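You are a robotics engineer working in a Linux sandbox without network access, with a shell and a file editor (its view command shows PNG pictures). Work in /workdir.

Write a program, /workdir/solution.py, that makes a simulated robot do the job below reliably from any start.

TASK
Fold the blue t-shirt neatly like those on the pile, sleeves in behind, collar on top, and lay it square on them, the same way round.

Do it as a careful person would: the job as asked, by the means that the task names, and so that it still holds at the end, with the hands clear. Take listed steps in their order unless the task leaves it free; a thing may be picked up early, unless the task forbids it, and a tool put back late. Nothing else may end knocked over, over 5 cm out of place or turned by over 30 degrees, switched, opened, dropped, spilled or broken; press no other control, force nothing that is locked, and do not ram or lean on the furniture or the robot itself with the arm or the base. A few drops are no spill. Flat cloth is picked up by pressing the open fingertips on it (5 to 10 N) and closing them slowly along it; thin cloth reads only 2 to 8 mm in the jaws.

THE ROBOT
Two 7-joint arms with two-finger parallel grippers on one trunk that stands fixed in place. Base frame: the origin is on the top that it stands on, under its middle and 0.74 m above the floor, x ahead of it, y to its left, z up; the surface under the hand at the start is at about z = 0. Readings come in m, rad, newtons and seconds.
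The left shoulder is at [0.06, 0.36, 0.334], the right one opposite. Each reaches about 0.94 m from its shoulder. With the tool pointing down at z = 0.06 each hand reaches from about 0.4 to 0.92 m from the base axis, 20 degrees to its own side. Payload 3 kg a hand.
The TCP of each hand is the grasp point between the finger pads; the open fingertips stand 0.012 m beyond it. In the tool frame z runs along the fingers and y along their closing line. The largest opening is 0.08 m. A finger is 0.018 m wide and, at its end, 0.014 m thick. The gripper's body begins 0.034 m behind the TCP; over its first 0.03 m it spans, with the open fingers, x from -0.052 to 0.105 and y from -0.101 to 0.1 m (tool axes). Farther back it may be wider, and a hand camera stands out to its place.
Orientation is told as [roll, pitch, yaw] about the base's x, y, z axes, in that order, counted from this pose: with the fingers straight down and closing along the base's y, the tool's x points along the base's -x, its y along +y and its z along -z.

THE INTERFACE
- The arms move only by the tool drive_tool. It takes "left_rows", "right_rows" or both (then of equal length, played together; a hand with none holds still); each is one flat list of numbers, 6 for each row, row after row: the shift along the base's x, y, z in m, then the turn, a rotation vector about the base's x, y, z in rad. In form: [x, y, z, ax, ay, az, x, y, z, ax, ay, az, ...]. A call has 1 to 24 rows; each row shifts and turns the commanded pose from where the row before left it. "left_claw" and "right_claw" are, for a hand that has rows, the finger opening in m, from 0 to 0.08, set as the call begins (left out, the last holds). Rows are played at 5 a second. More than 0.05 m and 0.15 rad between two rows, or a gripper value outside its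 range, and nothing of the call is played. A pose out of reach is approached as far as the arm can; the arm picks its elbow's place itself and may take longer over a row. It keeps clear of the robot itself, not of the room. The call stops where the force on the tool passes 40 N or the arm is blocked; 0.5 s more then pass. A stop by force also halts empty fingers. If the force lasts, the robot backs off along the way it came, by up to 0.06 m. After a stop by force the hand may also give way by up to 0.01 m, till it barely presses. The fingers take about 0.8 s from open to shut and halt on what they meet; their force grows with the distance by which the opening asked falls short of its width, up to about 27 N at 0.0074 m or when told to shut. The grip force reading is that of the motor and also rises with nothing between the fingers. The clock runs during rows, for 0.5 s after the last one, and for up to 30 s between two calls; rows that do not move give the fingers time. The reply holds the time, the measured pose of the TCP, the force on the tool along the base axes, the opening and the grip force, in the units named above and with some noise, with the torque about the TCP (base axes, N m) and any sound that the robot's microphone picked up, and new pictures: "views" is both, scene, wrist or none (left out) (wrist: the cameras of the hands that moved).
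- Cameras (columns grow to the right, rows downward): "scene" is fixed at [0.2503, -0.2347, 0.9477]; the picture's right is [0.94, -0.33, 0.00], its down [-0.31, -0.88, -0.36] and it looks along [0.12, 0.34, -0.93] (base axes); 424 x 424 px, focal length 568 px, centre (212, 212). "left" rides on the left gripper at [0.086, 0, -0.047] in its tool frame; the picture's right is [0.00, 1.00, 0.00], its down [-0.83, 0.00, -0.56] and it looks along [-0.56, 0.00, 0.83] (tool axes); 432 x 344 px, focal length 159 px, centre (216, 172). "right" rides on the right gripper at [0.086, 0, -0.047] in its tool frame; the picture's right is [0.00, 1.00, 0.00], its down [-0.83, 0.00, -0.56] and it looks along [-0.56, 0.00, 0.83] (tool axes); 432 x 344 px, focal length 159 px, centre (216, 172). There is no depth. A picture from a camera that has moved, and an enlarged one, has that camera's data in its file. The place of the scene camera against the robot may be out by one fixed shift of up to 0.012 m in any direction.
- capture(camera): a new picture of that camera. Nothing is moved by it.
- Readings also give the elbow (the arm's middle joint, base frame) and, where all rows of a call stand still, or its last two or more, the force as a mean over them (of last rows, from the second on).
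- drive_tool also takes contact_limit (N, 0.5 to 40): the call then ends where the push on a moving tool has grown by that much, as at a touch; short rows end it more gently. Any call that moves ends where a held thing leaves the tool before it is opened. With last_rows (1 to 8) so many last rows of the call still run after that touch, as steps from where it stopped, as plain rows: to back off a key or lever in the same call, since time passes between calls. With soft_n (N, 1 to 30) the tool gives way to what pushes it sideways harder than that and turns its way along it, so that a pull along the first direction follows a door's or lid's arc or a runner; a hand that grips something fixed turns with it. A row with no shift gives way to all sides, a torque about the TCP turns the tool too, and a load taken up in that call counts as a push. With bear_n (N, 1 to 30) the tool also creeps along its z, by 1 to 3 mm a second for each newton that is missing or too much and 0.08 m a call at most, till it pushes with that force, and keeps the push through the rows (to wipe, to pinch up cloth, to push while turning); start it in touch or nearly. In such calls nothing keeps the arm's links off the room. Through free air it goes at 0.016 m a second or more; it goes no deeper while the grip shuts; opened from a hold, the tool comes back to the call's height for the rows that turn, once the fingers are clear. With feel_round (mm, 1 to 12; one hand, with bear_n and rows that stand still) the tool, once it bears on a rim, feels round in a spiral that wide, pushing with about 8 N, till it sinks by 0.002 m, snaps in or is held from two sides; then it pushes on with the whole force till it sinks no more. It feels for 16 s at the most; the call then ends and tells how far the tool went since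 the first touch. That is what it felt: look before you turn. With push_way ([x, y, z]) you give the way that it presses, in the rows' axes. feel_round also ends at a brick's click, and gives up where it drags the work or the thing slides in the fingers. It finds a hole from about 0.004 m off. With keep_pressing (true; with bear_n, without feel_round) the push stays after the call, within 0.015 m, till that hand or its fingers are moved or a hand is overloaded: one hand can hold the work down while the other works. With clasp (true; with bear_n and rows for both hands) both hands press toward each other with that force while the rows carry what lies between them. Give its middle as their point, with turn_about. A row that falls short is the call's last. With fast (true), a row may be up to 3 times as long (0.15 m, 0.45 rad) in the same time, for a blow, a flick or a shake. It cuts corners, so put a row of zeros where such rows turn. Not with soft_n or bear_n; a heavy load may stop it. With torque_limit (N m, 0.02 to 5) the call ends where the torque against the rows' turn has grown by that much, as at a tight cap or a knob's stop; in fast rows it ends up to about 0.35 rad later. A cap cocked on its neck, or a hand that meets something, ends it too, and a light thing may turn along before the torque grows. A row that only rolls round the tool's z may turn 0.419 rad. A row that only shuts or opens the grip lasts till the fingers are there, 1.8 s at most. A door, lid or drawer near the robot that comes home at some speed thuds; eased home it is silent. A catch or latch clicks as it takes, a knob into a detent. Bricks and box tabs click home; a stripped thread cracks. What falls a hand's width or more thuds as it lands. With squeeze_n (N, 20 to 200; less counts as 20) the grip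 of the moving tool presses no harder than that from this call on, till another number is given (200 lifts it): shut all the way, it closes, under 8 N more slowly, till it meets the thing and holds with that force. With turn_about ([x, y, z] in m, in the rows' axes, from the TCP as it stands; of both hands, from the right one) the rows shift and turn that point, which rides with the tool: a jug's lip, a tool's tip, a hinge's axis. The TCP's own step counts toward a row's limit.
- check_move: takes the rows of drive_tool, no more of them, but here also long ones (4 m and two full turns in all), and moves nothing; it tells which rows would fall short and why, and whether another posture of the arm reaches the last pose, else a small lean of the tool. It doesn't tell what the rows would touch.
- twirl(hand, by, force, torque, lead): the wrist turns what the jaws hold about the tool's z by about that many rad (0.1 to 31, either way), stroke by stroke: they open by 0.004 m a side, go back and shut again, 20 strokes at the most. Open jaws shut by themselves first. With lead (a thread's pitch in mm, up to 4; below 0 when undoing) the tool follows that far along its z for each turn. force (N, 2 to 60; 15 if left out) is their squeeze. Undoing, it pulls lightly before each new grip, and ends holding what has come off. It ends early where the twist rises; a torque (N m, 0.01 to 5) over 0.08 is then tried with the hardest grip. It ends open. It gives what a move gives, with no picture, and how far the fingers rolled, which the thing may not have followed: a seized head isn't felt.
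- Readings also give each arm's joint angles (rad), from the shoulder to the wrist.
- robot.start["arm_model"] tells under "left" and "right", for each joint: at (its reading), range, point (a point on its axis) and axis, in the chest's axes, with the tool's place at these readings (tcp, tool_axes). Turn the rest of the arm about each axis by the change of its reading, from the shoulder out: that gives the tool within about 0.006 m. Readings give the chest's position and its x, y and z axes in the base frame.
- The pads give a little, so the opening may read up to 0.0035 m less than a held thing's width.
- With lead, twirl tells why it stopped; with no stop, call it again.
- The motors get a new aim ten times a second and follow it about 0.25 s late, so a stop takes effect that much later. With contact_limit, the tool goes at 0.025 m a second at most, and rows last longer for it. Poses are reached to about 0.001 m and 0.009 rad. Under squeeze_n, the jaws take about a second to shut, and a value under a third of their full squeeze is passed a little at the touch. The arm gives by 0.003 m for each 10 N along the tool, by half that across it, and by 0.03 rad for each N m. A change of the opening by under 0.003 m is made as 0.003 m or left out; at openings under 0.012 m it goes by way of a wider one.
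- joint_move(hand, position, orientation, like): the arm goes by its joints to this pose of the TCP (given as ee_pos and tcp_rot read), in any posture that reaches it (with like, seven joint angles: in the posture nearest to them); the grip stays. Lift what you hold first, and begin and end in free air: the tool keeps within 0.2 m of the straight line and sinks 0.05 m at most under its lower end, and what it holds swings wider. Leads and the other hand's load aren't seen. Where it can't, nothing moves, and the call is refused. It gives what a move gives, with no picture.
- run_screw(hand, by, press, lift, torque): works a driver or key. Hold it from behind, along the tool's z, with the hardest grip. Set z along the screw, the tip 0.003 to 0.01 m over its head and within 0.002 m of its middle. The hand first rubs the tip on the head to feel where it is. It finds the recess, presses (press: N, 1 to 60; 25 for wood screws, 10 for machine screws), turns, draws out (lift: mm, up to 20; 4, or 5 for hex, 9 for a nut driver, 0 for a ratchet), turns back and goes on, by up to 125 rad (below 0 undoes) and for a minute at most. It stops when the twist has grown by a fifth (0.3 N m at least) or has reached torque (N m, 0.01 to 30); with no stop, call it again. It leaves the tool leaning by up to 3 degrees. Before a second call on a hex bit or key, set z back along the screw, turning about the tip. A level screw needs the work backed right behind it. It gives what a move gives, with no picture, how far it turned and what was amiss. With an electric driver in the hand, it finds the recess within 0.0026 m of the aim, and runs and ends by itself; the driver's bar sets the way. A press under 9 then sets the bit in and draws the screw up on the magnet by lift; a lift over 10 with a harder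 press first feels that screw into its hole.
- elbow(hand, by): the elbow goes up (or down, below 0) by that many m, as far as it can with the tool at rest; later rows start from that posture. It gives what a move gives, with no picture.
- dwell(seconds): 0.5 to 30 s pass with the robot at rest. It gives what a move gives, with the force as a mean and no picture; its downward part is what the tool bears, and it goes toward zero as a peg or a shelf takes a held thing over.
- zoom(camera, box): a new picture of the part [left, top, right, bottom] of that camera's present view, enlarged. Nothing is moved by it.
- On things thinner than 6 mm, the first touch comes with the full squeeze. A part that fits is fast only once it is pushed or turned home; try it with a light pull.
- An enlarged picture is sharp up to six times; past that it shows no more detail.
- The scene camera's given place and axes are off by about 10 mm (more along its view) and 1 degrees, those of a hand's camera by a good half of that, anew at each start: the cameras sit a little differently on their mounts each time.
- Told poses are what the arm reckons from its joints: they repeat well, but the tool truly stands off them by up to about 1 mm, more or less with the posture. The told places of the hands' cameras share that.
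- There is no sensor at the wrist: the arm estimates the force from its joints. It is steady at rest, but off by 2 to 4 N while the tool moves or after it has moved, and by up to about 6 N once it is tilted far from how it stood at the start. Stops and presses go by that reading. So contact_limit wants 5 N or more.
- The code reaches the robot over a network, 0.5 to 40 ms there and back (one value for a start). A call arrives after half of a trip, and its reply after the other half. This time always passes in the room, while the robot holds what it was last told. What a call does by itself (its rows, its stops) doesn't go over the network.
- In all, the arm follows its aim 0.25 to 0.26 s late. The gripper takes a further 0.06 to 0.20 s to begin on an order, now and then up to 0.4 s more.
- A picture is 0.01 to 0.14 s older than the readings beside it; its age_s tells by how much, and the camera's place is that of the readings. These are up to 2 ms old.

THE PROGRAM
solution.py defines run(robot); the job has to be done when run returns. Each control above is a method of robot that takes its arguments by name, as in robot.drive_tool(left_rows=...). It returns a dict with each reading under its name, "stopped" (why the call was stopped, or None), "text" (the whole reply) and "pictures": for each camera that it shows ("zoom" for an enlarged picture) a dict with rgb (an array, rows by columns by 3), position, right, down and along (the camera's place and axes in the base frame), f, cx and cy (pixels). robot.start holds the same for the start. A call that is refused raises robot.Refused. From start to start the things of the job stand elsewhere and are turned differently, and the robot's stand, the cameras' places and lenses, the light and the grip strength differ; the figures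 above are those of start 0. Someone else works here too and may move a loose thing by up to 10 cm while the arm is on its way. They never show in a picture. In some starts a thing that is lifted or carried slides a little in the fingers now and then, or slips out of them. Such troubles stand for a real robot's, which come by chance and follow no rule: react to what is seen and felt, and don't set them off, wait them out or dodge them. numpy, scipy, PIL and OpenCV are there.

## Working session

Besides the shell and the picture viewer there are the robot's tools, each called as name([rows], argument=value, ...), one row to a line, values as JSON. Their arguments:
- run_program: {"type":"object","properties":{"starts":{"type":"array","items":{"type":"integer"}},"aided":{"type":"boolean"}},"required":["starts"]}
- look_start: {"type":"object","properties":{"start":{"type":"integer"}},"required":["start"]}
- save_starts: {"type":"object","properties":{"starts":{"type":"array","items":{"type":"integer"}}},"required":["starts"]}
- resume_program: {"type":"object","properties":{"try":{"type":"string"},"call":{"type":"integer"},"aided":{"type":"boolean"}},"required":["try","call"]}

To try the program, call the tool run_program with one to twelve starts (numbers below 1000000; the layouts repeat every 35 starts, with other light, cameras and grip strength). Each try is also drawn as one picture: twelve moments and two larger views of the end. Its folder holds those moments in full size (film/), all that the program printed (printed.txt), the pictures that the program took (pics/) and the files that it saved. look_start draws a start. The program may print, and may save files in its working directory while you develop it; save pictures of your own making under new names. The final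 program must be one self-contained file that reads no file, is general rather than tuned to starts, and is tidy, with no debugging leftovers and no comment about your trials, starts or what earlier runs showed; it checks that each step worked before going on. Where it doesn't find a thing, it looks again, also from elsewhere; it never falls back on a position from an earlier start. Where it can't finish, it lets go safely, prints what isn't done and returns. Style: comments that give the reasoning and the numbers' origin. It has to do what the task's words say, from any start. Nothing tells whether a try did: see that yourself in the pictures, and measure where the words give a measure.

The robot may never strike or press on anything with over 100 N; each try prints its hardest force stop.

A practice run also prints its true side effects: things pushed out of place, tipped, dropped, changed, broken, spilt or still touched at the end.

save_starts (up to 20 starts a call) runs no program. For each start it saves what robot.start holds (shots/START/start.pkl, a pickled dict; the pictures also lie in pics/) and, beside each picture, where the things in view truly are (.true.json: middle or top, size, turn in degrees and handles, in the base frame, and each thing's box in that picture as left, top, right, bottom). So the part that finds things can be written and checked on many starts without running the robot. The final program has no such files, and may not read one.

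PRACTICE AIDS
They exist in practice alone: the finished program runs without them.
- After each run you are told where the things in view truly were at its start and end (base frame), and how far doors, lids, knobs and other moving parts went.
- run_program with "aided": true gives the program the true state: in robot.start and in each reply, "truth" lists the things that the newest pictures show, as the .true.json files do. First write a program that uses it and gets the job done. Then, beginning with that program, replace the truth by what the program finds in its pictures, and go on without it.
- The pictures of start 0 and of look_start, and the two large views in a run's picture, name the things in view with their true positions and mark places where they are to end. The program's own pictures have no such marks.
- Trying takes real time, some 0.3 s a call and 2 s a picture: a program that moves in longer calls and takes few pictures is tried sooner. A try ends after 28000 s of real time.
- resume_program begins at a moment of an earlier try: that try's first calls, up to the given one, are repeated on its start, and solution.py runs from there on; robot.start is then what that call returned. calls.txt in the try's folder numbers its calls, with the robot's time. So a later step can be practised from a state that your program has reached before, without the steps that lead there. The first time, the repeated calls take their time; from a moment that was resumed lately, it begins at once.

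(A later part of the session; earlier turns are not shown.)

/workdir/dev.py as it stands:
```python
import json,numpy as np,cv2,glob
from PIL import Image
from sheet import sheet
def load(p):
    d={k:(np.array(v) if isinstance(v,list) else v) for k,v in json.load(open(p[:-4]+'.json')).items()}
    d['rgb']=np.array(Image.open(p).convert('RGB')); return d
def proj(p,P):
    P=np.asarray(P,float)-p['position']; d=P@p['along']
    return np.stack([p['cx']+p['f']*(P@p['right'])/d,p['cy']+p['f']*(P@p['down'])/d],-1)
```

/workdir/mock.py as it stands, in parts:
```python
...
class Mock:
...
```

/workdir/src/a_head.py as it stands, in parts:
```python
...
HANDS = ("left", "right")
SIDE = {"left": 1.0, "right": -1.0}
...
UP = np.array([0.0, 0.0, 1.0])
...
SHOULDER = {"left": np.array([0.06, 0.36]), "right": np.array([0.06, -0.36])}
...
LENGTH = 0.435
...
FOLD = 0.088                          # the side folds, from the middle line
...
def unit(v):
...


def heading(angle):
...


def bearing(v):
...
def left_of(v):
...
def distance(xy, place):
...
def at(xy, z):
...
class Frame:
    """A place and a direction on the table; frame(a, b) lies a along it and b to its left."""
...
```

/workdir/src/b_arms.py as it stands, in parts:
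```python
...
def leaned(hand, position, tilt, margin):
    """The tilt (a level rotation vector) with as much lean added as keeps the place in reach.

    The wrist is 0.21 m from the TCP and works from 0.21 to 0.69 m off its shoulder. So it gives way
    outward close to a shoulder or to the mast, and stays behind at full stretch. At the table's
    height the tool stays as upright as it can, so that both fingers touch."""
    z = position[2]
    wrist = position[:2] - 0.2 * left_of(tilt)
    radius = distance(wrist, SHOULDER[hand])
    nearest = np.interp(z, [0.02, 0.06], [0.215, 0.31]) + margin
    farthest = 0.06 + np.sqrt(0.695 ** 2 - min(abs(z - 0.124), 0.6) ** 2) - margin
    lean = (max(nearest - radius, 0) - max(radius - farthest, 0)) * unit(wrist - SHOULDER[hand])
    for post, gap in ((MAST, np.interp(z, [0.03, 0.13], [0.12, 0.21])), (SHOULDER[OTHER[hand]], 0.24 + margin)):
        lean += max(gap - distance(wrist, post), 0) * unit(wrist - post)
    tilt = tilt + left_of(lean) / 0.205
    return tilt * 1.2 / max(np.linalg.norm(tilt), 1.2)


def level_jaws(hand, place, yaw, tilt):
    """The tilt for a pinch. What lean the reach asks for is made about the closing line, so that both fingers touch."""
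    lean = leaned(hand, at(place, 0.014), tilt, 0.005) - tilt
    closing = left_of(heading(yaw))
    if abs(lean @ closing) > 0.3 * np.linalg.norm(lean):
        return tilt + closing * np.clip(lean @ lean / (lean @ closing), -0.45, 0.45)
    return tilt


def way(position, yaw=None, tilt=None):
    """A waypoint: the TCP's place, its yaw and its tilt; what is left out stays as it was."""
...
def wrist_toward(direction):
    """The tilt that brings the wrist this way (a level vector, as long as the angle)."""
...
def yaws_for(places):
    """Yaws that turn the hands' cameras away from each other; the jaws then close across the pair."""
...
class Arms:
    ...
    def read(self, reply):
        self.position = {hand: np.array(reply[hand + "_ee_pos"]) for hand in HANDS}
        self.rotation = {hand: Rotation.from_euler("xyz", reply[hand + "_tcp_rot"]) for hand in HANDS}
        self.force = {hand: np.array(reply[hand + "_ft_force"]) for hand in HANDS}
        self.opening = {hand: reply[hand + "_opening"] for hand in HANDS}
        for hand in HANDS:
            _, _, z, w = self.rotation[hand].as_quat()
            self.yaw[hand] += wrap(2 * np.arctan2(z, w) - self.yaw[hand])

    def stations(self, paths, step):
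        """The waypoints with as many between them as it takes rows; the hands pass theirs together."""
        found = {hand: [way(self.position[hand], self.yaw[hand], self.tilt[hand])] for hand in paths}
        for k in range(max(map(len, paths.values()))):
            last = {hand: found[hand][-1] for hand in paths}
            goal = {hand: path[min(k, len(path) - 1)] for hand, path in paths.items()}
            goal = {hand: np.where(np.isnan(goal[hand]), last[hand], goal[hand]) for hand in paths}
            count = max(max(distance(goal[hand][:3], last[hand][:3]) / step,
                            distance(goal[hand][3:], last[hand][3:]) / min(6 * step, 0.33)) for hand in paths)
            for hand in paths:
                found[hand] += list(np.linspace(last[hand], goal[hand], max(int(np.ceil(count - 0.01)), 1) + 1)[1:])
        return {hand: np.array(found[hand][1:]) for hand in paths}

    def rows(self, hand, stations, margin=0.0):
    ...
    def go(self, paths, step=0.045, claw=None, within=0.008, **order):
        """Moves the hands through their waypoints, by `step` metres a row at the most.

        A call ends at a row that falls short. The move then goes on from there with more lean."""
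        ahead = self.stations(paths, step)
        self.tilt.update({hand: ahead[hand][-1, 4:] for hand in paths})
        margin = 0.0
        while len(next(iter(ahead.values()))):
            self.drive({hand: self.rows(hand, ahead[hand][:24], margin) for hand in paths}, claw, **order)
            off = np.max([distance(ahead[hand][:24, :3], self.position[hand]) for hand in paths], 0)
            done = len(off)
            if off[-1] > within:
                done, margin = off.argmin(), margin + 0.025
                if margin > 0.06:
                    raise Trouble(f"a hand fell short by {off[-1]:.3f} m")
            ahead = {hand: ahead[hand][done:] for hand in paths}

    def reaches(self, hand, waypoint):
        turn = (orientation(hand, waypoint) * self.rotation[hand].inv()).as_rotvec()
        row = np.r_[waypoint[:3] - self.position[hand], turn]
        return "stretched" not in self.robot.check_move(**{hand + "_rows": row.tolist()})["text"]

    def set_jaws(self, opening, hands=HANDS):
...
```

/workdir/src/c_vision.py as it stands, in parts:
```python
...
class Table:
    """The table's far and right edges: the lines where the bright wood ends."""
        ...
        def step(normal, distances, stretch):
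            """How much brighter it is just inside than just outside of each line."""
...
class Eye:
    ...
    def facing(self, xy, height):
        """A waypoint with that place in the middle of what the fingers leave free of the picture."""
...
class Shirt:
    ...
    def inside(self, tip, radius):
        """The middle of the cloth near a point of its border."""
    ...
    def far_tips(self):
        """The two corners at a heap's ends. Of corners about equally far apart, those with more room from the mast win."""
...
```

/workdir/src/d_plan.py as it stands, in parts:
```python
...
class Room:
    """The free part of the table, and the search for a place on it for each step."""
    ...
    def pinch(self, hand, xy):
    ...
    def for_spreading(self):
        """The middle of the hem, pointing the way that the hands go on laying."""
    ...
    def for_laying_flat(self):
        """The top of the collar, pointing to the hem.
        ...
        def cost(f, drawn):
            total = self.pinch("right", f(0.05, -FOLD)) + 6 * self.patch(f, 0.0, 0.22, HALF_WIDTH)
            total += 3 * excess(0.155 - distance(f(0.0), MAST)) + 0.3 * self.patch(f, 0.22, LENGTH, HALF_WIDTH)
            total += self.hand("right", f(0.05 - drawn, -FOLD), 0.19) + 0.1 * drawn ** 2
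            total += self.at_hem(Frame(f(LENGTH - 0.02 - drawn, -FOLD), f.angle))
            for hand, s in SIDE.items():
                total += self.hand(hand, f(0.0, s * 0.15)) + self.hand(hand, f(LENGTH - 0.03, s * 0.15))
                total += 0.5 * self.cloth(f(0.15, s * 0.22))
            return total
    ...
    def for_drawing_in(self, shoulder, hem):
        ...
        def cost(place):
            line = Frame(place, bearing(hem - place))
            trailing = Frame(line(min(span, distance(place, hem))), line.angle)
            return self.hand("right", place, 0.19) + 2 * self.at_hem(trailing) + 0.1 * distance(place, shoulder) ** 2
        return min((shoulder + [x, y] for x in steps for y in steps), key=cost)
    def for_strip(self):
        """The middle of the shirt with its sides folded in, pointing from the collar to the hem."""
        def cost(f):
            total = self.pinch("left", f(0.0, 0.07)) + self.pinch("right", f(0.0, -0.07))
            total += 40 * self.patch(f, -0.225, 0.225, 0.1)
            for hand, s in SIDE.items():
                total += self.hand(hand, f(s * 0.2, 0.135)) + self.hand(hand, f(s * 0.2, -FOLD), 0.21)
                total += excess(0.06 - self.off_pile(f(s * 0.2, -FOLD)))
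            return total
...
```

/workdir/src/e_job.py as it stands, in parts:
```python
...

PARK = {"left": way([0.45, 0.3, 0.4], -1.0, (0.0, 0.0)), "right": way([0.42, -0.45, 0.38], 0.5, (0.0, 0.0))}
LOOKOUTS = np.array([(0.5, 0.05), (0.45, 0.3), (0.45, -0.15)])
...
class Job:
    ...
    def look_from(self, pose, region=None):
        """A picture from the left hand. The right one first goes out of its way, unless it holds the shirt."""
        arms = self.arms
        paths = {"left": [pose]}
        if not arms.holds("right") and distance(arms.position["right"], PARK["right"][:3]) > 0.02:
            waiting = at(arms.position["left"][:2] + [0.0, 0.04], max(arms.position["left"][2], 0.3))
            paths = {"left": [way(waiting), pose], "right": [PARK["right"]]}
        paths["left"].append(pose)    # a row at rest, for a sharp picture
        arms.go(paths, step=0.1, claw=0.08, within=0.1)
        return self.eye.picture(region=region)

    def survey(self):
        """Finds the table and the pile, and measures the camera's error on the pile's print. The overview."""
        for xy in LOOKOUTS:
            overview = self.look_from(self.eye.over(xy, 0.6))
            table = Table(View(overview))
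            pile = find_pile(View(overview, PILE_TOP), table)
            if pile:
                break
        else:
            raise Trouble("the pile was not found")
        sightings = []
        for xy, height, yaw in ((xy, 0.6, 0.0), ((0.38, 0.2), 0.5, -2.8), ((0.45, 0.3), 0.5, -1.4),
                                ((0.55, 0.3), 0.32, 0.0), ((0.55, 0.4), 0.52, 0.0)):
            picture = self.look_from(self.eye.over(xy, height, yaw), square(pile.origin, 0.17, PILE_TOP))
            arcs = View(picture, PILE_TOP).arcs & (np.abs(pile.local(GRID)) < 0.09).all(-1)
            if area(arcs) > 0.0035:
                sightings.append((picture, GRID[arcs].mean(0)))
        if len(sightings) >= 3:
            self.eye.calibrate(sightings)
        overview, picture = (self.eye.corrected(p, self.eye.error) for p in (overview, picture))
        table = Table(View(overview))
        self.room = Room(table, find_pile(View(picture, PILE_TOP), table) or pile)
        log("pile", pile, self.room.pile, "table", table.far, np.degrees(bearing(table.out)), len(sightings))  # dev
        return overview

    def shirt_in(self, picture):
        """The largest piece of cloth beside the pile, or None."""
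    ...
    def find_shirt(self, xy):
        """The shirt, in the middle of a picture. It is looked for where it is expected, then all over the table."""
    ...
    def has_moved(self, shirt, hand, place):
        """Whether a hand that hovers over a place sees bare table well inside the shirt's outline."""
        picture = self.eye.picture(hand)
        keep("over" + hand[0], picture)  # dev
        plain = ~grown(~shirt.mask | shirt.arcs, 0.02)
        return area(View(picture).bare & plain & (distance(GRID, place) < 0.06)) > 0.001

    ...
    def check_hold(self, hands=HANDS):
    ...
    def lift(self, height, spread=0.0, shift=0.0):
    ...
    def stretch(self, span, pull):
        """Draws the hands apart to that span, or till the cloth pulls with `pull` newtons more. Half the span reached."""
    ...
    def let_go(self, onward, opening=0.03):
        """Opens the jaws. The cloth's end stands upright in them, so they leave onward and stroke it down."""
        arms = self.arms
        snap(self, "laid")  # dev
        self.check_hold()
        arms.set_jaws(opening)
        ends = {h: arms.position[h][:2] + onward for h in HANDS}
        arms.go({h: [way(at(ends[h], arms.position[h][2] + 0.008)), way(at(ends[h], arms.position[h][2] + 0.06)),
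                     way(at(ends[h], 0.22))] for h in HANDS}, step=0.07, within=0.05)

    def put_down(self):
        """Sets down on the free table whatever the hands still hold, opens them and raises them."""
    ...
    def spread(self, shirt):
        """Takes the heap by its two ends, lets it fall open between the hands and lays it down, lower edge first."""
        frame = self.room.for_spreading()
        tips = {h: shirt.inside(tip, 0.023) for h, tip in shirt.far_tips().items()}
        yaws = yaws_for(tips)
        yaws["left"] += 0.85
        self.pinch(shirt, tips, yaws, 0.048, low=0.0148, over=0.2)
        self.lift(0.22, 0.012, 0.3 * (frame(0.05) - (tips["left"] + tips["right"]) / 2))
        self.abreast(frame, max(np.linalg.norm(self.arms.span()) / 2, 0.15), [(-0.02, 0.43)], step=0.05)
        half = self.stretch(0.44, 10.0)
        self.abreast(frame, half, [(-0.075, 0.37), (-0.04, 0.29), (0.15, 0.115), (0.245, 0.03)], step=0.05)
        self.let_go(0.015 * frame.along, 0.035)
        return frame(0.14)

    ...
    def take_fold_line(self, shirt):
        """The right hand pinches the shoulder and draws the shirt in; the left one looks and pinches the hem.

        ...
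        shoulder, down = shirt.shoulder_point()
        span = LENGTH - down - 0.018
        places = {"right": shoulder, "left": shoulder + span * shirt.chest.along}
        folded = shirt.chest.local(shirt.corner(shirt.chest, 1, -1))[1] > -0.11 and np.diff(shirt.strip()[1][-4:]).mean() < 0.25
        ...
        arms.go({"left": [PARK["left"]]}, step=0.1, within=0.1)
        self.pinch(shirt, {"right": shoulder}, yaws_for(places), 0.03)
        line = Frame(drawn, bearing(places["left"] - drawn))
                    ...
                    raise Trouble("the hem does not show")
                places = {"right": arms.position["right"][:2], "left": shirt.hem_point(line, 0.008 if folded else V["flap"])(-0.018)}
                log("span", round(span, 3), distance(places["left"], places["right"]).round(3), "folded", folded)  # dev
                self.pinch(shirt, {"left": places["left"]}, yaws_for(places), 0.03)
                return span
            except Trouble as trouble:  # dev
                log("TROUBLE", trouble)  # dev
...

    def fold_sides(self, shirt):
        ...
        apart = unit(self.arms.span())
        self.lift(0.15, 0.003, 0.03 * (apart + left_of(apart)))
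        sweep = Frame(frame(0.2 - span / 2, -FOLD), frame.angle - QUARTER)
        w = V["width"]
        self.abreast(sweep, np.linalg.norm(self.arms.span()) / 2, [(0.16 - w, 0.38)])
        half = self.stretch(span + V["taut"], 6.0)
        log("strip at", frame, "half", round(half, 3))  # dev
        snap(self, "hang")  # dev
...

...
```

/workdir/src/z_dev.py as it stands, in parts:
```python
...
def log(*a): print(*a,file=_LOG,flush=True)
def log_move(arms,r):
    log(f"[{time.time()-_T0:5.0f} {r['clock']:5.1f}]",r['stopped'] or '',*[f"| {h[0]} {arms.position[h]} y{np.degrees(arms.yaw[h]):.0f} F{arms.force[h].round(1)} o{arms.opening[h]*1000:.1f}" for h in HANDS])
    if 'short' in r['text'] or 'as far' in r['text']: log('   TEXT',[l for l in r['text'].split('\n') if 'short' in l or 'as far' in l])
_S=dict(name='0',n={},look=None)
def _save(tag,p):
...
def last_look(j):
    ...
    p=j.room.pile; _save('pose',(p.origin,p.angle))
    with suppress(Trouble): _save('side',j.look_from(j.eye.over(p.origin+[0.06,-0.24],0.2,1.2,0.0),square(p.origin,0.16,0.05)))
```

View /tmp/a.png

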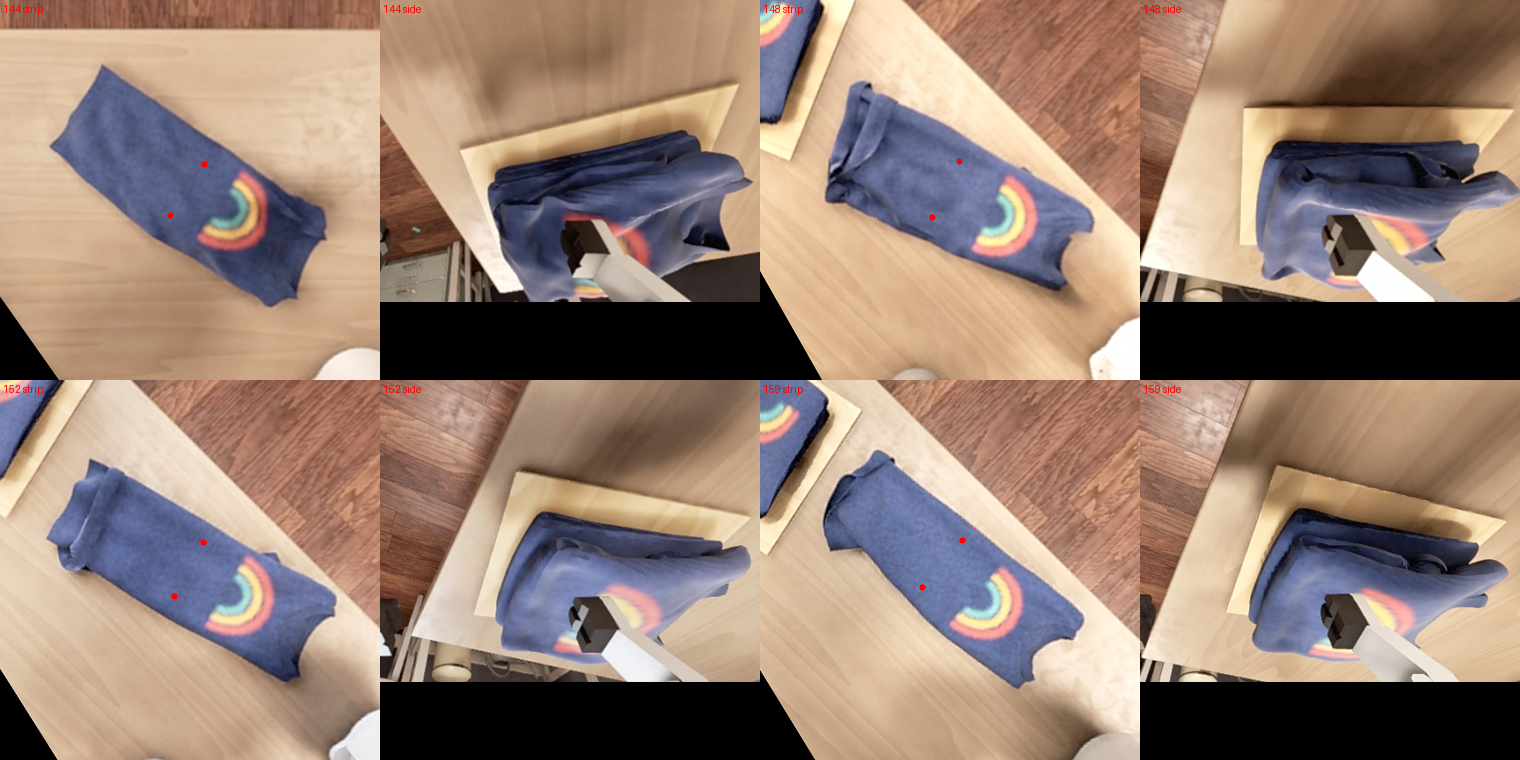

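```bash
cd /workdir && cp -r src src_014 && python3 - <<'EOF'
import re
def sub(f,a,b,n=1):
    s=open(f).read(); assert s.count(a)>=1,(f,a); open(f,'w').write(s.replace(a,b) if n==0 else s.replace(a,b,n))
B='src/b_arms.py'; E='src/e_job.py'; D='src/d_plan.py'; Z='src/z_dev.py'
sub(B,"np.interp(z, [0.02, 0.06], [0.215, 0.31])","np.interp(z, [0.02, 0.045, 0.1, 0.25, 0.35], [0.215, 0.3, 0.33, 0.33, 0.31])")
sub(B,'''        return {hand: np.array(found[hand][1:]) for hand in paths}
''','''        found = {hand: np.array(found[hand][1:]) for hand in paths}
        if len(paths) == 2:
            for pair in zip(found["left"], found["right"]):
                lean_together(dict(zip(HANDS, pair)))
        return found
''')
sub(B,'''def level_jaws(''','''def lean_together(pair):
    """Where two hands are close, one that has to lean toward the other makes that one lean as well."""
    line = pair["left"][:2] - pair["right"][:2]
    if np.linalg.norm(line) < 0.2:
        axis = wrist_toward(unit(line))
        leans = {hand: (leaned(hand, point[:3], point[4:], 0.0) - point[4:]) @ axis for hand, point in pair.items()}
        pair["left"][4:] += max(leans["right"] - max(leans["left"], 0), 0) * axis
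        pair["right"][4:] += min(leans["left"] - min(leans["right"], 0), 0) * axis


def level_jaws(''')
sub(B,'''        self.tilt.update({hand: ahead[hand][-1, 4:] for hand in paths})
''','''''')
sub(B,'''                found[hand] += list(np.linspace(last[hand], goal[hand], max(int(np.ceil(count - 0.01)), 1) + 1)[1:])
''','''                found[hand] += list(np.linspace(last[hand], goal[hand], max(int(np.ceil(count - 0.01)), 1) + 1)[1:])
        self.tilt.update({hand: found[hand][-1][4:].copy() for hand in paths})
''')
sub(B,'''        self.opening = {hand: reply[hand + "_opening"] for hand in HANDS}
''','''        self.opening = {hand: reply[hand + "_opening"] for hand in HANDS}
        self.elbow = {hand: np.array(reply[hand + "_elbow"]) for hand in HANDS}
''')
sub(B,'''    def reaches(''','''    def raise_elbows(self):
        """Close to its shoulder an arm swings its elbow out sideways and leaves it there, with joints near their ends."""
        for hand in HANDS:
            out = unit(self.position[hand][:2] - SHOULDER[hand])
            if abs((self.elbow[hand][:2] - SHOULDER[hand]) @ left_of(out)) > 0.17:
                with suppress(self.robot.Refused):
                    self.read(reply := self.robot.elbow(hand=hand, by=0.3))
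                    log("ELBOW", hand, reply["text"].split("\\n")[0]); log_move(self, reply)  # dev

    def reaches(''')
sub(Z,'''o{arms.opening[h]*1000:.1f}" for h in HANDS])''','''o{arms.opening[h]*1000:.1f}" for h in HANDS],*[f"# {np.round(r[h+'_joint angles'],1)} s{(arms.elbow[h][:2]-SHOULDER[h])@left_of(unit(arms.position[h][:2]-SHOULDER[h])):.2f}" for h in HANDS])''')
sub(Z,"if 'short' in r['text'] or 'as far' in r['text']: log('   TEXT',[l for l in r['text'].split('\\n') if 'short' in l or 'as far' in l])","if 'short' in r['text']: log('   TEXT',[l.replace('out of reach, approached as far as the arm can','') for l in r['text'].split('\\n') if 'short' in l])")
sub(Z,"r['stopped'] or ''","(r['stopped'] or '')[:60]")
sub(E,'way([0.42, -0.45, 0.38], 0.5,','way([0.4, -0.55, 0.38], 0.3,')
sub(E,"< 0.06)) > 0.001","< 0.06)) > 0.002")
sub(E,'''        arms.go(paths, step=0.1, claw=0.08, within=0.1)
        return''','''        arms.go(paths, step=0.1, claw=0.08, within=0.1)
        arms.raise_elbows()
        return''')
sub(E,'''        arms.go({h: [way(at(ends[h], arms.position[h][2] + 0.008)), way(at(ends[h], arms.position[h][2] + 0.06)),
                     way(at(ends[h], 0.22))] for h in HANDS}, step=0.07, within=0.05)
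''','''        with suppress(Trouble):
            arms.go({h: [way(at(ends[h], arms.position[h][2] + 0.008))] for h in HANDS}, within=0.05)
        arms.go({h: [way(arms.position[h] + 0.05 * UP), way(at(arms.position[h], 0.22))] for h in HANDS}, step=0.07, within=0.03)
''')
sub(E,'''        span = LENGTH - down - 0.018
''','''        inset = V["inset"]
        span = LENGTH - down - inset
''')
sub(E,'''self.pinch(shirt, {"right": shoulder}, yaws_for(places), 0.03)''','''self.pinch(shirt, {"right": shoulder}, yaws_for(places), V["open3"][0])''')
sub(E,'''V["flap"])(-0.018)}''','''V["flap"])(-inset)}''')
sub(E,'''                self.pinch(shirt, {"left": places["left"]}, yaws_for(places), 0.03)
                return span
''','''                self.pinch(shirt, {"left": places["left"]}, yaws_for(places), V["open3"][1], V["low3"])
                arms.go({"left": [way(at(places["left"], 0.05))]})
                self.check_hold()
                return span
''')
sub(E,'''        self.lift(0.15, 0.003, 0.03 * (apart + left_of(apart)))
''','''        self.lift(0.15, 0.003, 0.03 * (apart + left_of(apart)))
''')
sub(E,'''        half = self.stretch(span + V["taut"], 6.0)
''','''        self.arms.raise_elbows()
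        half = self.stretch(span + V["taut"], 6.0)
''')
sub(E,'''        half = self.stretch(0.44, 10.0)
''','''        self.arms.raise_elbows()
        half = self.stretch(0.44, 10.0)
''')
sub(D,'''self.hand(hand, f(s * 0.2, 0.135)) + self''','''self.hand(hand, f(s * 0.2, 0.11), 0.21) + self''')
sub(D,'''f(0.05 - drawn, -FOLD), 0.19)''','''f(0.05 - drawn, -FOLD), 0.23)''')
sub(D,'''self.hand("right", place, 0.19)''','''self.hand("right", place, 0.23)''')
EOF
cat > src/h1.py <<'EOF'
LOW=lambda w:[(0.025-w,0.115,0.15),(-0.11,0.065,0.4),(-0.07,0.045,0.4),(0.0,0.033,0.3)]
V=dict(hem=(0.014,0.014,0.04,0.151),hemyaw=0.785,flap=0.076,width=0.169,taut=0.01,clay=LOW,inset=0.032,open3=(0.04,0.045),low3=0.0135)
LAY=json.load(open('/workdir/layouts.json')); TAB=json.load(open('/workdir/tables.json'))
def keep(*a): pass
def mark(*a): pass
def snap(*a): pass
class Fake:
    def __init__(s,**k): s.__dict__.update(k)
def virtual(job,n):
    L=LAY[str(n)]; far,ang,right=TAB.get(str(n),(0.6,0,0.52))
    T=Table.__new__(Table); T.out,T.far,T.right=heading(ang),far,right
    pile=Frame(L['pile'][:2],L['pile'][2]); job.room=room=Room(T,pile)
    H=Frame(L['heap'],bearing(np.subtract(L['neck'],L['heap']))); tips=np.array([H(.076,-.077),H(-.095,.06)]); tips=tips[np.argsort(-tips[:,1])]
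    def look(xy,half=.31,height=.52): job.look_from(job.eye.facing(xy,height)); return S
    job.look_at=look; job.has_moved=lambda *a:False; job.eye.picture=lambda *a,**k:None; job.check_hold=lambda *a:None
    job.look_at_pile=lambda z:look(pile.origin)
    globals()['find_pile']=lambda *a:None
    held=set(); job.arms.holds=lambda h:h in held
    p0=Job.pinch; l0=Job.let_go
    job.pinch=lambda sh,pl,*a,**k:(p0(job,sh,pl,*a,**k),held.update(pl))
    job.let_go=lambda *a:(held.clear(),l0(job,*a))
    F1=room.for_spreading(); F2=room.for_laying_flat(); F3=room.for_strip(); ST=Frame(F3(-.22),F3.angle)
    def hem_point(line,flap): return Frame(line(max(LENGTH-.055,distance(line.origin,F2(LENGTH,-FOLD))*0)),line.angle)
    S=Fake(far_tips=lambda:dict(zip(HANDS,tips)),inside=lambda t,r:t,near_hem=lambda:{h:F1(-.005,s*.15) for h,s in SIDE.items()},
        shoulder_point=lambda:(F2(.05,-FOLD),.04),chest=Frame(F2(.12),F2.angle),corner=lambda *a:F2(LENGTH,-.15),hem_point=hem_point,strip=lambda:(ST,np.zeros((5,2))))
    log('LAYOUT',n,'pile',pile,'spread',F1,'flat',F2,'strip',F3)
    for step,place in((job.spread,H.origin),(job.lay_flat,F1(.14)),(job.fold_sides,F2(.2)),(job.stack,F3.origin)):
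        log('STAGE',n,step.__name__)
        try: look(place); step(S)
        except Trouble as t:
            log('TROUBLE',n,step.__name__,t); held.clear(); job.put_down()
    look(pile.origin)
def run(robot):
    job=Job(robot); arms=job.arms
    shirt=job.shirt_in(job.survey()); shirt=job.find_shirt(shirt.middle)
    tips={h:shirt.inside(t,.023) for h,t in shirt.far_tips().items()}; job.has_moved=lambda *a:False
    job.pinch(shirt,{'right':tips['right']},yaws_for(tips),.048,low=.0148,over=.2) if arms.go({'left':[PARK['left']]},step=.1) is None else 0
    arms.go({'right':[way(at(arms.position['right'],.4)),way([.5,-.3,.45]),way([.55,-.72,.45])]},step=.1,within=.1); arms.set_jaws(.08,['right']); robot.dwell(seconds=2)
    k=STARTS.index(START)
    for n in JOBS[k::len(STARTS)]: virtual(job,n)
STARTS=[4+35*k for k in range(10,22)]; JOBS=list(range(35))
EOF
./build.sh h1.py; python3 -c "
import json; L=json.load(open('layouts.json')); print(sorted(map(int,L))); print([4+35*k for k in range(10,22)])"
```

```text
[0, 1, 2, 3, 4, 5, 6, 7, 8, 9, 10, 11, 12, 13, 14, 15, 16, 17, 18, 19, 20, 21, 22, 23, 24, 25, 26, 27, 28, 29, 30, 31, 32, 33, 34]
[354, 389, 424, 459, 494, 529, 564, 599, 634, 669, 704, 739]
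```

```bash
cd /workdir && cat > mock3.py <<'EOF'
exec(open('mock.py').read().split("if __name__")[0])
Mock.elbow=lambda s,**k:dict(s.r); Mock.dwell=lambda s,**k:dict(s.r)
m=Mock(30); j=Job(m); t=time.time()
for n in (13,4,2): virtual(j,n)
print(time.time()-t,m.t)
EOF
: > /tmp/log.txt; python3 mock3.py; grep -c . /tmp/log.txt; grep "LAYOUT\|TROUBLE" /tmp/log.txt; sed -n 3,5p /tmp/log.txt
```

```text
6.121982574462891 256.6999999999997
185
LAYOUT 13 pile (0.315, 0.309) at 17 deg spread (0.230, -0.040) at 10 deg flat (0.160, -0.060) at -10 deg strip (0.370, -0.090) at 90 deg
LAYOUT 4 pile (0.438, 0.498) at -3 deg spread (0.290, 0.000) at 0 deg flat (0.180, -0.020) at 0 deg strip (0.380, -0.020) at 60 deg
LAYOUT 2 pile (0.549, 0.193) at -48 deg spread (0.200, 0.000) at 20 deg flat (0.190, -0.010) at 20 deg strip (0.310, -0.070) at 50 deg
[    1   2.3]  | l [ 0.247 -0.066  0.448] y-66 F[0 0 0] o80.0 | r [ 0.4  -0.55  0.38] y17 F[0 0 0] o80.0 # [ 0.3  0.1  0.1  2.1 -0.   1.   0.4] s0.08 # [-0.  -0.1  0.   2.1 -0.   1.1 -0. ] s0.03
[    1   5.0]  | l [0.155 0.081 0.07 ] y2 F[0 0 0] o48.0 | r [ 0.306 -0.077  0.07 ] y134 F[0 0 0] o48.0 # [ 0.3  0.1  0.1  2.1 -0.   1.   0.4] s0.08 # [-0.  -0.1  0.   2.1 -0.   1.1 -0. ] s-0.04
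[    1   6.5]  | l [0.155 0.081 0.015] y2 F[0 0 6] o48.0 | r [ 0.306 -0.077  0.015] y134 F[0 0 6] o48.0 # [ 0.3  0.1  0.1  2.1 -0.   1.   0.4] s0.08 # [-0.  -0.1  0.   2.1 -0.   1.1 -0. ] s-0.04
```

run_program(starts=[354,389,424,459,494,529,564,599,634,669,704,739], aided=true)

```text
start 354: the program crashed; ended at 176 s after 110 calls; force stops 0; side effects: tee on the floor; picture: runs/015_start354/film.png
truly, at the start (base frame, m): blue t-shirt middle [0.381, 0.13, 0.035], its own corners (two of the hem, then the upper outer ends) [[0.455, 0.147, 0.002], [0.39, 0.127, 0.001], [0.307, 0.207, 0.001], [0.458, 0.064, 0.001]], the middle of its top edge [0.289, 0.13, 0.002], 21% lying open; folded blue t-shirt middle [0.438, 0.498, 0.037], turned 87.0 degrees; folded blue t-shirt middle [0.429, 0.51, 0.016], turned 84.0 degrees; t-shirt board middle [0.432, 0.502, 0.003], turned 85.0 degrees
truly, at the end (base frame, m): blue t-shirt middle [0.479, -0.617, -0.724], its own corners (two of the hem, then the upper outer ends) [[0.549, -0.705, -0.723], [0.623, -0.653, -0.738], [0.634, -0.549, -0.739], [0.254, -0.705, -0.739]], the middle of its top edge [0.453, -0.593, -0.733], 37% lying open; folded blue t-shirt middle [0.438, 0.498, 0.037], turned 87.0 degrees; folded blue t-shirt middle [0.429, 0.51, 0.016], turned 84.0 degrees; t-shirt board middle [0.432, 0.502, 0.003], turned 85.0 degrees
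Traceback (most recent call last):
  File "solution.py", line 1111, in run
    for n in JOBS[k::len(STARTS)]: virtual(job,n)
                                   ~~~~~~~^^^^^^^
  File "solution.py", line 1103, in virtual
    look(pile.origin)
    ~~~~^^^^^^^^^^^^^
  File "solution.py", line 1085, in look
    def look(xy,half=.31,height=.52): job.look_from(job.eye.facing(xy,height)); return S
                                      ~~~~~~~~~~~~~^^^^^^^^^^^^^^^^^^^^^^^^^^^
  File "solution.py", line 697, in look_from
    arms.go(paths, step=0.1, claw=0.08, within=0.1)
    ~~~~~~~^^^^^^^^^^^^^^^^^^^^^^^^^^^^^^^^^^^^^^^^
  File "solution.py", line 236, in go
    raise Trouble(f"a hand fell short by {off[-1]:.3f} m")
<run_path>.Trouble: a hand fell short by 0.505 m

start 389: the program ran to its end; ended at 361 s after 183 calls; force stops 0; side effects: tee on the floor; picture: runs/015_start389/film.png
truly, at the start (base frame, m): blue t-shirt middle [0.381, 0.13, 0.035], its own corners (two of the hem, then the upper outer ends) [[0.455, 0.147, 0.002], [0.39, 0.127, 0.001], [0.307, 0.207, 0.001], [0.458, 0.064, 0.001]], the middle of its top edge [0.289, 0.13, 0.002], 21% lying open; folded blue t-shirt middle [0.438, 0.498, 0.037], turned 87.0 degrees; folded blue t-shirt middle [0.429, 0.51, 0.016], turned 84.0 degrees; t-shirt board middle [0.432, 0.502, 0.003], turned 85.0 degrees
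truly, at the end (base frame, m): blue t-shirt middle [0.47, -0.62, -0.726], its own corners (two of the hem, then the upper outer ends) [[0.598, -0.738, -0.736], [0.608, -0.513, -0.738], [0.567, -0.441, -0.739], [0.335, -0.825, -0.739]], the middle of its top edge [0.435, -0.625, -0.734], 44% lying open; folded blue t-shirt middle [0.438, 0.498, 0.037], turned 87.0 degrees; folded blue t-shirt middle [0.429, 0.51, 0.016], turned 84.0 degrees; t-shirt board middle [0.432, 0.502, 0.003], turned 85.0 degrees

start 424: the program crashed; ended at 24 s after 19 calls; force stops 1, the hardest at 47 N; side effects: tee is still touched; picture: runs/015_start424/film.png
truly, at the start (base frame, m): blue t-shirt middle [0.381, 0.13, 0.035], its own corners (two of the hem, then the upper outer ends) [[0.455, 0.147, 0.002], [0.39, 0.127, 0.001], [0.307, 0.207, 0.001], [0.458, 0.065, 0.001]], the middle of its top edge [0.289, 0.13, 0.002], 21% lying open; folded blue t-shirt middle [0.438, 0.498, 0.037], turned 87.0 degrees; folded blue t-shirt middle [0.428, 0.51, 0.016], turned 84.0 degrees; t-shirt board middle [0.432, 0.502, 0.003], turned 85.0 degrees
truly, at the end (base frame, m): blue t-shirt middle [0.45, 0.093, 0.169], its own corners (two of the hem, then the upper outer ends) [[0.549, 0.029, 0.117], [0.454, 0.069, 0.062], [0.391, 0.15, 0.031], [0.488, 0.076, 0.332]], the middle of its top edge [0.436, 0.012, 0.139], 15% lying open; folded blue t-shirt middle [0.438, 0.498, 0.037], turned 87.0 degrees; folded blue t-shirt middle [0.428, 0.51, 0.016], turned 84.0 degrees; t-shirt board middle [0.432, 0.502, 0.003], turned 85.0 degrees
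Traceback (most recent call last):
  File "solution.py", line 1109, in run
    arms.go({'right':[way(at(arms.position['right'],.4)),way([.5,-.3,.45]),way([.55,-.72,.45])]},step=.1,within=.1); arms.set_jaws(.08,['right']); robot.dwell(seconds=2)
    ~~~~~~~^^^^^^^^^^^^^^^^^^^^^^^^^^^^^^^^^^^^^^^^^^^^^^^^^^^^^^^^^^^^^^^^^^^^^^^^^^^^^^^^^^^^^^^^^^^^^^^^^^^^^^^^
  File "solution.py", line 230, in go
    self.drive({hand: self.rows(hand, ahead[hand][:24], margin) for hand in paths}, claw, **order)
    ~~~~~~~~~~^^^^^^^^^^^^^^^^^^^^^^^^^^^^^^^^^^^^^^^^^^^^^^^^^^^^^^^^^^^^^^^^^^^^^^^^^^^^^^^^^^^^
  File "solution.py", line 221, in drive
    raise Stopped(reply["stopped"])
<run_path>.Stopped: stopped in row 6 (right hand): the force on the tool passed its limit at 47 N (the readings are from after the stop); the commanded pose is now the measured one

start 459: the program ran to its end; ended at 363 s after 182 calls; force stops 0; side effects: tee on the floor; picture: runs/015_start459/film.png
truly, at the start (base frame, m): blue t-shirt middle [0.381, 0.13, 0.035], its own corners (two of the hem, then the upper outer ends) [[0.455, 0.147, 0.002], [0.39, 0.127, 0.001], [0.307, 0.207, 0.001], [0.458, 0.065, 0.001]], the middle of its top edge [0.289, 0.13, 0.002], 21% lying open; folded blue t-shirt middle [0.438, 0.498, 0.037], turned 87.0 degrees; folded blue t-shirt middle [0.428, 0.51, 0.016], turned 84.0 degrees; t-shirt board middle [0.432, 0.502, 0.003], turned 85.0 degrees
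truly, at the end (base frame, m): blue t-shirt middle [0.476, -0.606, -0.724], its own corners (two of the hem, then the upper outer ends) [[0.566, -0.735, -0.724], [0.642, -0.569, -0.738], [0.602, -0.482, -0.739], [0.284, -0.766, -0.739]], the middle of its top edge [0.43, -0.595, -0.738], 41% lying open

start 494: the program ran to its end; ended at 357 s after 185 calls; force stops 2, the hardest at 40 N; side effects: tee on the floor; picture: runs/015_start494/film.png
truly, at the start (base frame, m): blue t-shirt middle [0.381, 0.13, 0.035], its own corners (two of the hem, then the upper outer ends) [[0.455, 0.147, 0.002], [0.39, 0.127, 0.001], [0.307, 0.207, 0.001], [0.458, 0.065, 0.001]], the middle of its top edge [0.289, 0.13, 0.002], 21% lying open; folded blue t-shirt middle [0.438, 0.498, 0.037], turned 87.0 degrees; folded blue t-shirt middle [0.428, 0.51, 0.016], turned 84.0 degrees; t-shirt board middle [0.432, 0.502, 0.003], turned 85.0 degrees
truly, at the end (base frame, m): blue t-shirt middle [0.493, -0.676, -0.725], its own corners (two of the hem, then the upper outer ends) [[0.64, -0.775, -0.728], [0.637, -0.586, -0.738], [0.567, -0.521, -0.739], [0.37, -0.891, -0.739]], the middle of its top edge [0.429, -0.676, -0.738], 47% lying open; folded blue t-shirt middle [0.438, 0.498, 0.037], turned 87.0 degrees; folded blue t-shirt middle [0.428, 0.51, 0.016], turned 84.0 degrees

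start 529: the program ran to its end; ended at 363 s after 183 calls; force stops 1, the hardest at 40 N; side effects: tee on the floor; picture: runs/015_start529/film.png
truly, at the start (base frame, m): blue t-shirt middle [0.381, 0.13, 0.035], its own corners (two of the hem, then the upper outer ends) [[0.455, 0.147, 0.002], [0.39, 0.127, 0.001], [0.307, 0.207, 0.001], [0.458, 0.064, 0.001]], the middle of its top edge [0.289, 0.13, 0.002], 21% lying open; folded blue t-shirt middle [0.438, 0.498, 0.037], turned 87.0 degrees; t-shirt board middle [0.432, 0.502, 0.003], turned 85.0 degrees
truly, at the end (base frame, m): blue t-shirt middle [0.503, -0.636, -0.724], its own corners (two of the hem, then the upper outer ends) [[0.591, -0.666, -0.718], [0.685, -0.633, -0.738], [0.595, -0.516, -0.739], [0.314, -0.787, -0.739]], the middle of its top edge [0.444, -0.605, -0.738], 40% lying open; folded blue t-shirt middle [0.438, 0.498, 0.037], turned 87.0 degrees

start 564: the program ran to its end; ended at 343 s after 181 calls; force stops 0; side effects: tee on the floor; picture: runs/015_start564/film.png
truly, at the start (base frame, m): blue t-shirt middle [0.381, 0.13, 0.035], its own corners (two of the hem, then the upper outer ends) [[0.455, 0.147, 0.002], [0.39, 0.127, 0.001], [0.307, 0.207, 0.001], [0.458, 0.065, 0.001]], the middle of its top edge [0.289, 0.13, 0.002], 21% lying open; folded blue t-shirt middle [0.438, 0.498, 0.037], turned 87.0 degrees; t-shirt board middle [0.432, 0.502, 0.003], turned 85.0 degrees
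truly, at the end (base frame, m): blue t-shirt middle [0.45, -0.755, -0.725], its own corners (two of the hem, then the upper outer ends) [[0.529, -0.875, -0.736], [0.617, -0.687, -0.738], [0.59, -0.681, -0.739], [0.294, -0.941, -0.738]], the middle of its top edge [0.424, -0.771, -0.738], 42% lying open

start 599: the program ran to its end; ended at 292 s after 155 calls; force stops 0; side effects: tee on the floor; picture: runs/015_start599/film.png
truly, at the start (base frame, m): blue t-shirt middle [0.381, 0.13, 0.035], its own corners (two of the hem, then the upper outer ends) [[0.455, 0.147, 0.002], [0.39, 0.127, 0.001], [0.307, 0.207, 0.001], [0.458, 0.064, 0.001]], the middle of its top edge [0.289, 0.13, 0.002], 21% lying open; folded blue t-shirt middle [0.438, 0.498, 0.037], turned 87.0 degrees; folded blue t-shirt middle [0.429, 0.51, 0.016], turned 84.0 degrees; t-shirt board middle [0.432, 0.502, 0.003], turned 85.0 degrees
truly, at the end (base frame, m): blue t-shirt middle [0.446, -0.632, -0.725], its own corners (two of the hem, then the upper outer ends) [[0.556, -0.744, -0.736], [0.614, -0.541, -0.735], [0.593, -0.535, -0.739], [0.258, -0.793, -0.739]], the middle of its top edge [0.391, -0.605, -0.738], 40% lying open; folded blue t-shirt middle [0.438, 0.498, 0.037], turned 87.0 degrees; folded blue t-shirt middle [0.429, 0.51, 0.016], turned 84.0 degrees

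start 634: the program ran to its end; ended at 353 s after 181 calls; force stops 0; side effects: tee on the floor; picture: runs/015_start634/film.png
truly, at the start (base frame, m): blue t-shirt middle [0.381, 0.13, 0.035], its own corners (two of the hem, then the upper outer ends) [[0.455, 0.147, 0.002], [0.39, 0.127, 0.001], [0.307, 0.207, 0.001], [0.458, 0.064, 0.001]], the middle of its top edge [0.289, 0.13, 0.002], 21% lying open; folded blue t-shirt middle [0.438, 0.498, 0.037], turned 87.0 degrees; folded blue t-shirt middle [0.429, 0.51, 0.016], turned 84.0 degrees; t-shirt board middle [0.432, 0.502, 0.003], turned 85.0 degrees
truly, at the end (base frame, m): blue t-shirt middle [0.512, -0.602, -0.723], its own corners (two of the hem, then the upper outer ends) [[0.532, -0.729, -0.734], [0.557, -0.657, -0.736], [0.658, -0.541, -0.739], [0.288, -0.641, -0.735]], the middle of its top edge [0.476, -0.559, -0.726], 35% lying open; folded blue t-shirt middle [0.438, 0.498, 0.037], turned 87.0 degrees

start 669: the program ran to its end; ended at 327 s after 170 calls; force stops 0; side effects: tee on the floor; picture: runs/015_start669/film.png
truly, at the start (base frame, m): blue t-shirt middle [0.381, 0.13, 0.035], its own corners (two of the hem, then the upper outer ends) [[0.455, 0.147, 0.002], [0.39, 0.127, 0.001], [0.307, 0.207, 0.001], [0.458, 0.064, 0.001]], the middle of its top edge [0.289, 0.13, 0.002], 21% lying open; folded blue t-shirt middle [0.438, 0.498, 0.037], turned 87.0 degrees; folded blue t-shirt middle [0.429, 0.51, 0.016], turned 84.0 degrees; t-shirt board middle [0.432, 0.502, 0.003], turned 85.0 degrees
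truly, at the end (base frame, m): blue t-shirt middle [0.473, -0.557, -0.726], its own corners (two of the hem, then the upper outer ends) [[0.503, -0.697, -0.734], [0.632, -0.611, -0.738], [0.67, -0.5, -0.736], [0.229, -0.606, -0.739]], the middle of its top edge [0.433, -0.53, -0.738], 43% lying open; folded blue t-shirt middle [0.438, 0.498, 0.037], turned 87.0 degrees

start 704: the program ran to its end; ended at 291 s after 150 calls; force stops 0; side effects: tee on the floor; picture: runs/015_start704/film.png
truly, at the start (base frame, m): blue t-shirt middle [0.381, 0.13, 0.035], its own corners (two of the hem, then the upper outer ends) [[0.455, 0.147, 0.002], [0.39, 0.127, 0.001], [0.307, 0.207, 0.001], [0.458, 0.065, 0.001]], the middle of its top edge [0.289, 0.13, 0.002], 21% lying open; folded blue t-shirt middle [0.438, 0.498, 0.037], turned 87.0 degrees; folded blue t-shirt middle [0.428, 0.51, 0.016], turned 84.0 degrees; t-shirt board middle [0.432, 0.502, 0.003], turned 85.0 degrees
truly, at the end (base frame, m): blue t-shirt middle [0.441, -0.689, -0.721], its own corners (two of the hem, then the upper outer ends) [[0.498, -0.784, -0.738], [0.449, -0.729, -0.739], [0.566, -0.621, -0.739], [0.249, -0.762, -0.739]], the middle of its top edge [0.382, -0.652, -0.736], 30% lying open; folded blue t-shirt middle [0.438, 0.498, 0.037], turned 87.0 degrees

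start 739: the program ran to its end; ended at 254 s after 130 calls; force stops 0; side effects: tee on the floor; picture: runs/015_start739/film.png
truly, at the start (base frame, m): blue t-shirt middle [0.381, 0.13, 0.035], its own corners (two of the hem, then the upper outer ends) [[0.455, 0.147, 0.002], [0.39, 0.127, 0.001], [0.307, 0.207, 0.001], [0.458, 0.064, 0.001]], the middle of its top edge [0.289, 0.13, 0.002], 21% lying open; folded blue t-shirt middle [0.438, 0.498, 0.037], turned 87.0 degrees; folded blue t-shirt middle [0.429, 0.51, 0.016], turned 84.0 degrees; t-shirt board middle [0.432, 0.502, 0.003], turned 85.0 degrees
truly, at the end (base frame, m): blue t-shirt middle [0.449, -0.741, -0.72], its own corners (two of the hem, then the upper outer ends) [[0.509, -0.825, -0.735], [0.453, -0.782, -0.738], [0.551, -0.636, -0.737], [0.297, -0.883, -0.739]], the middle of its top edge [0.378, -0.708, -0.736], 30% lying open; folded blue t-shirt middle [0.438, 0.498, 0.037], turned 87.0 degrees; folded blue t-shirt middle [0.429, 0.51, 0.016], turned 84.0 degrees
```

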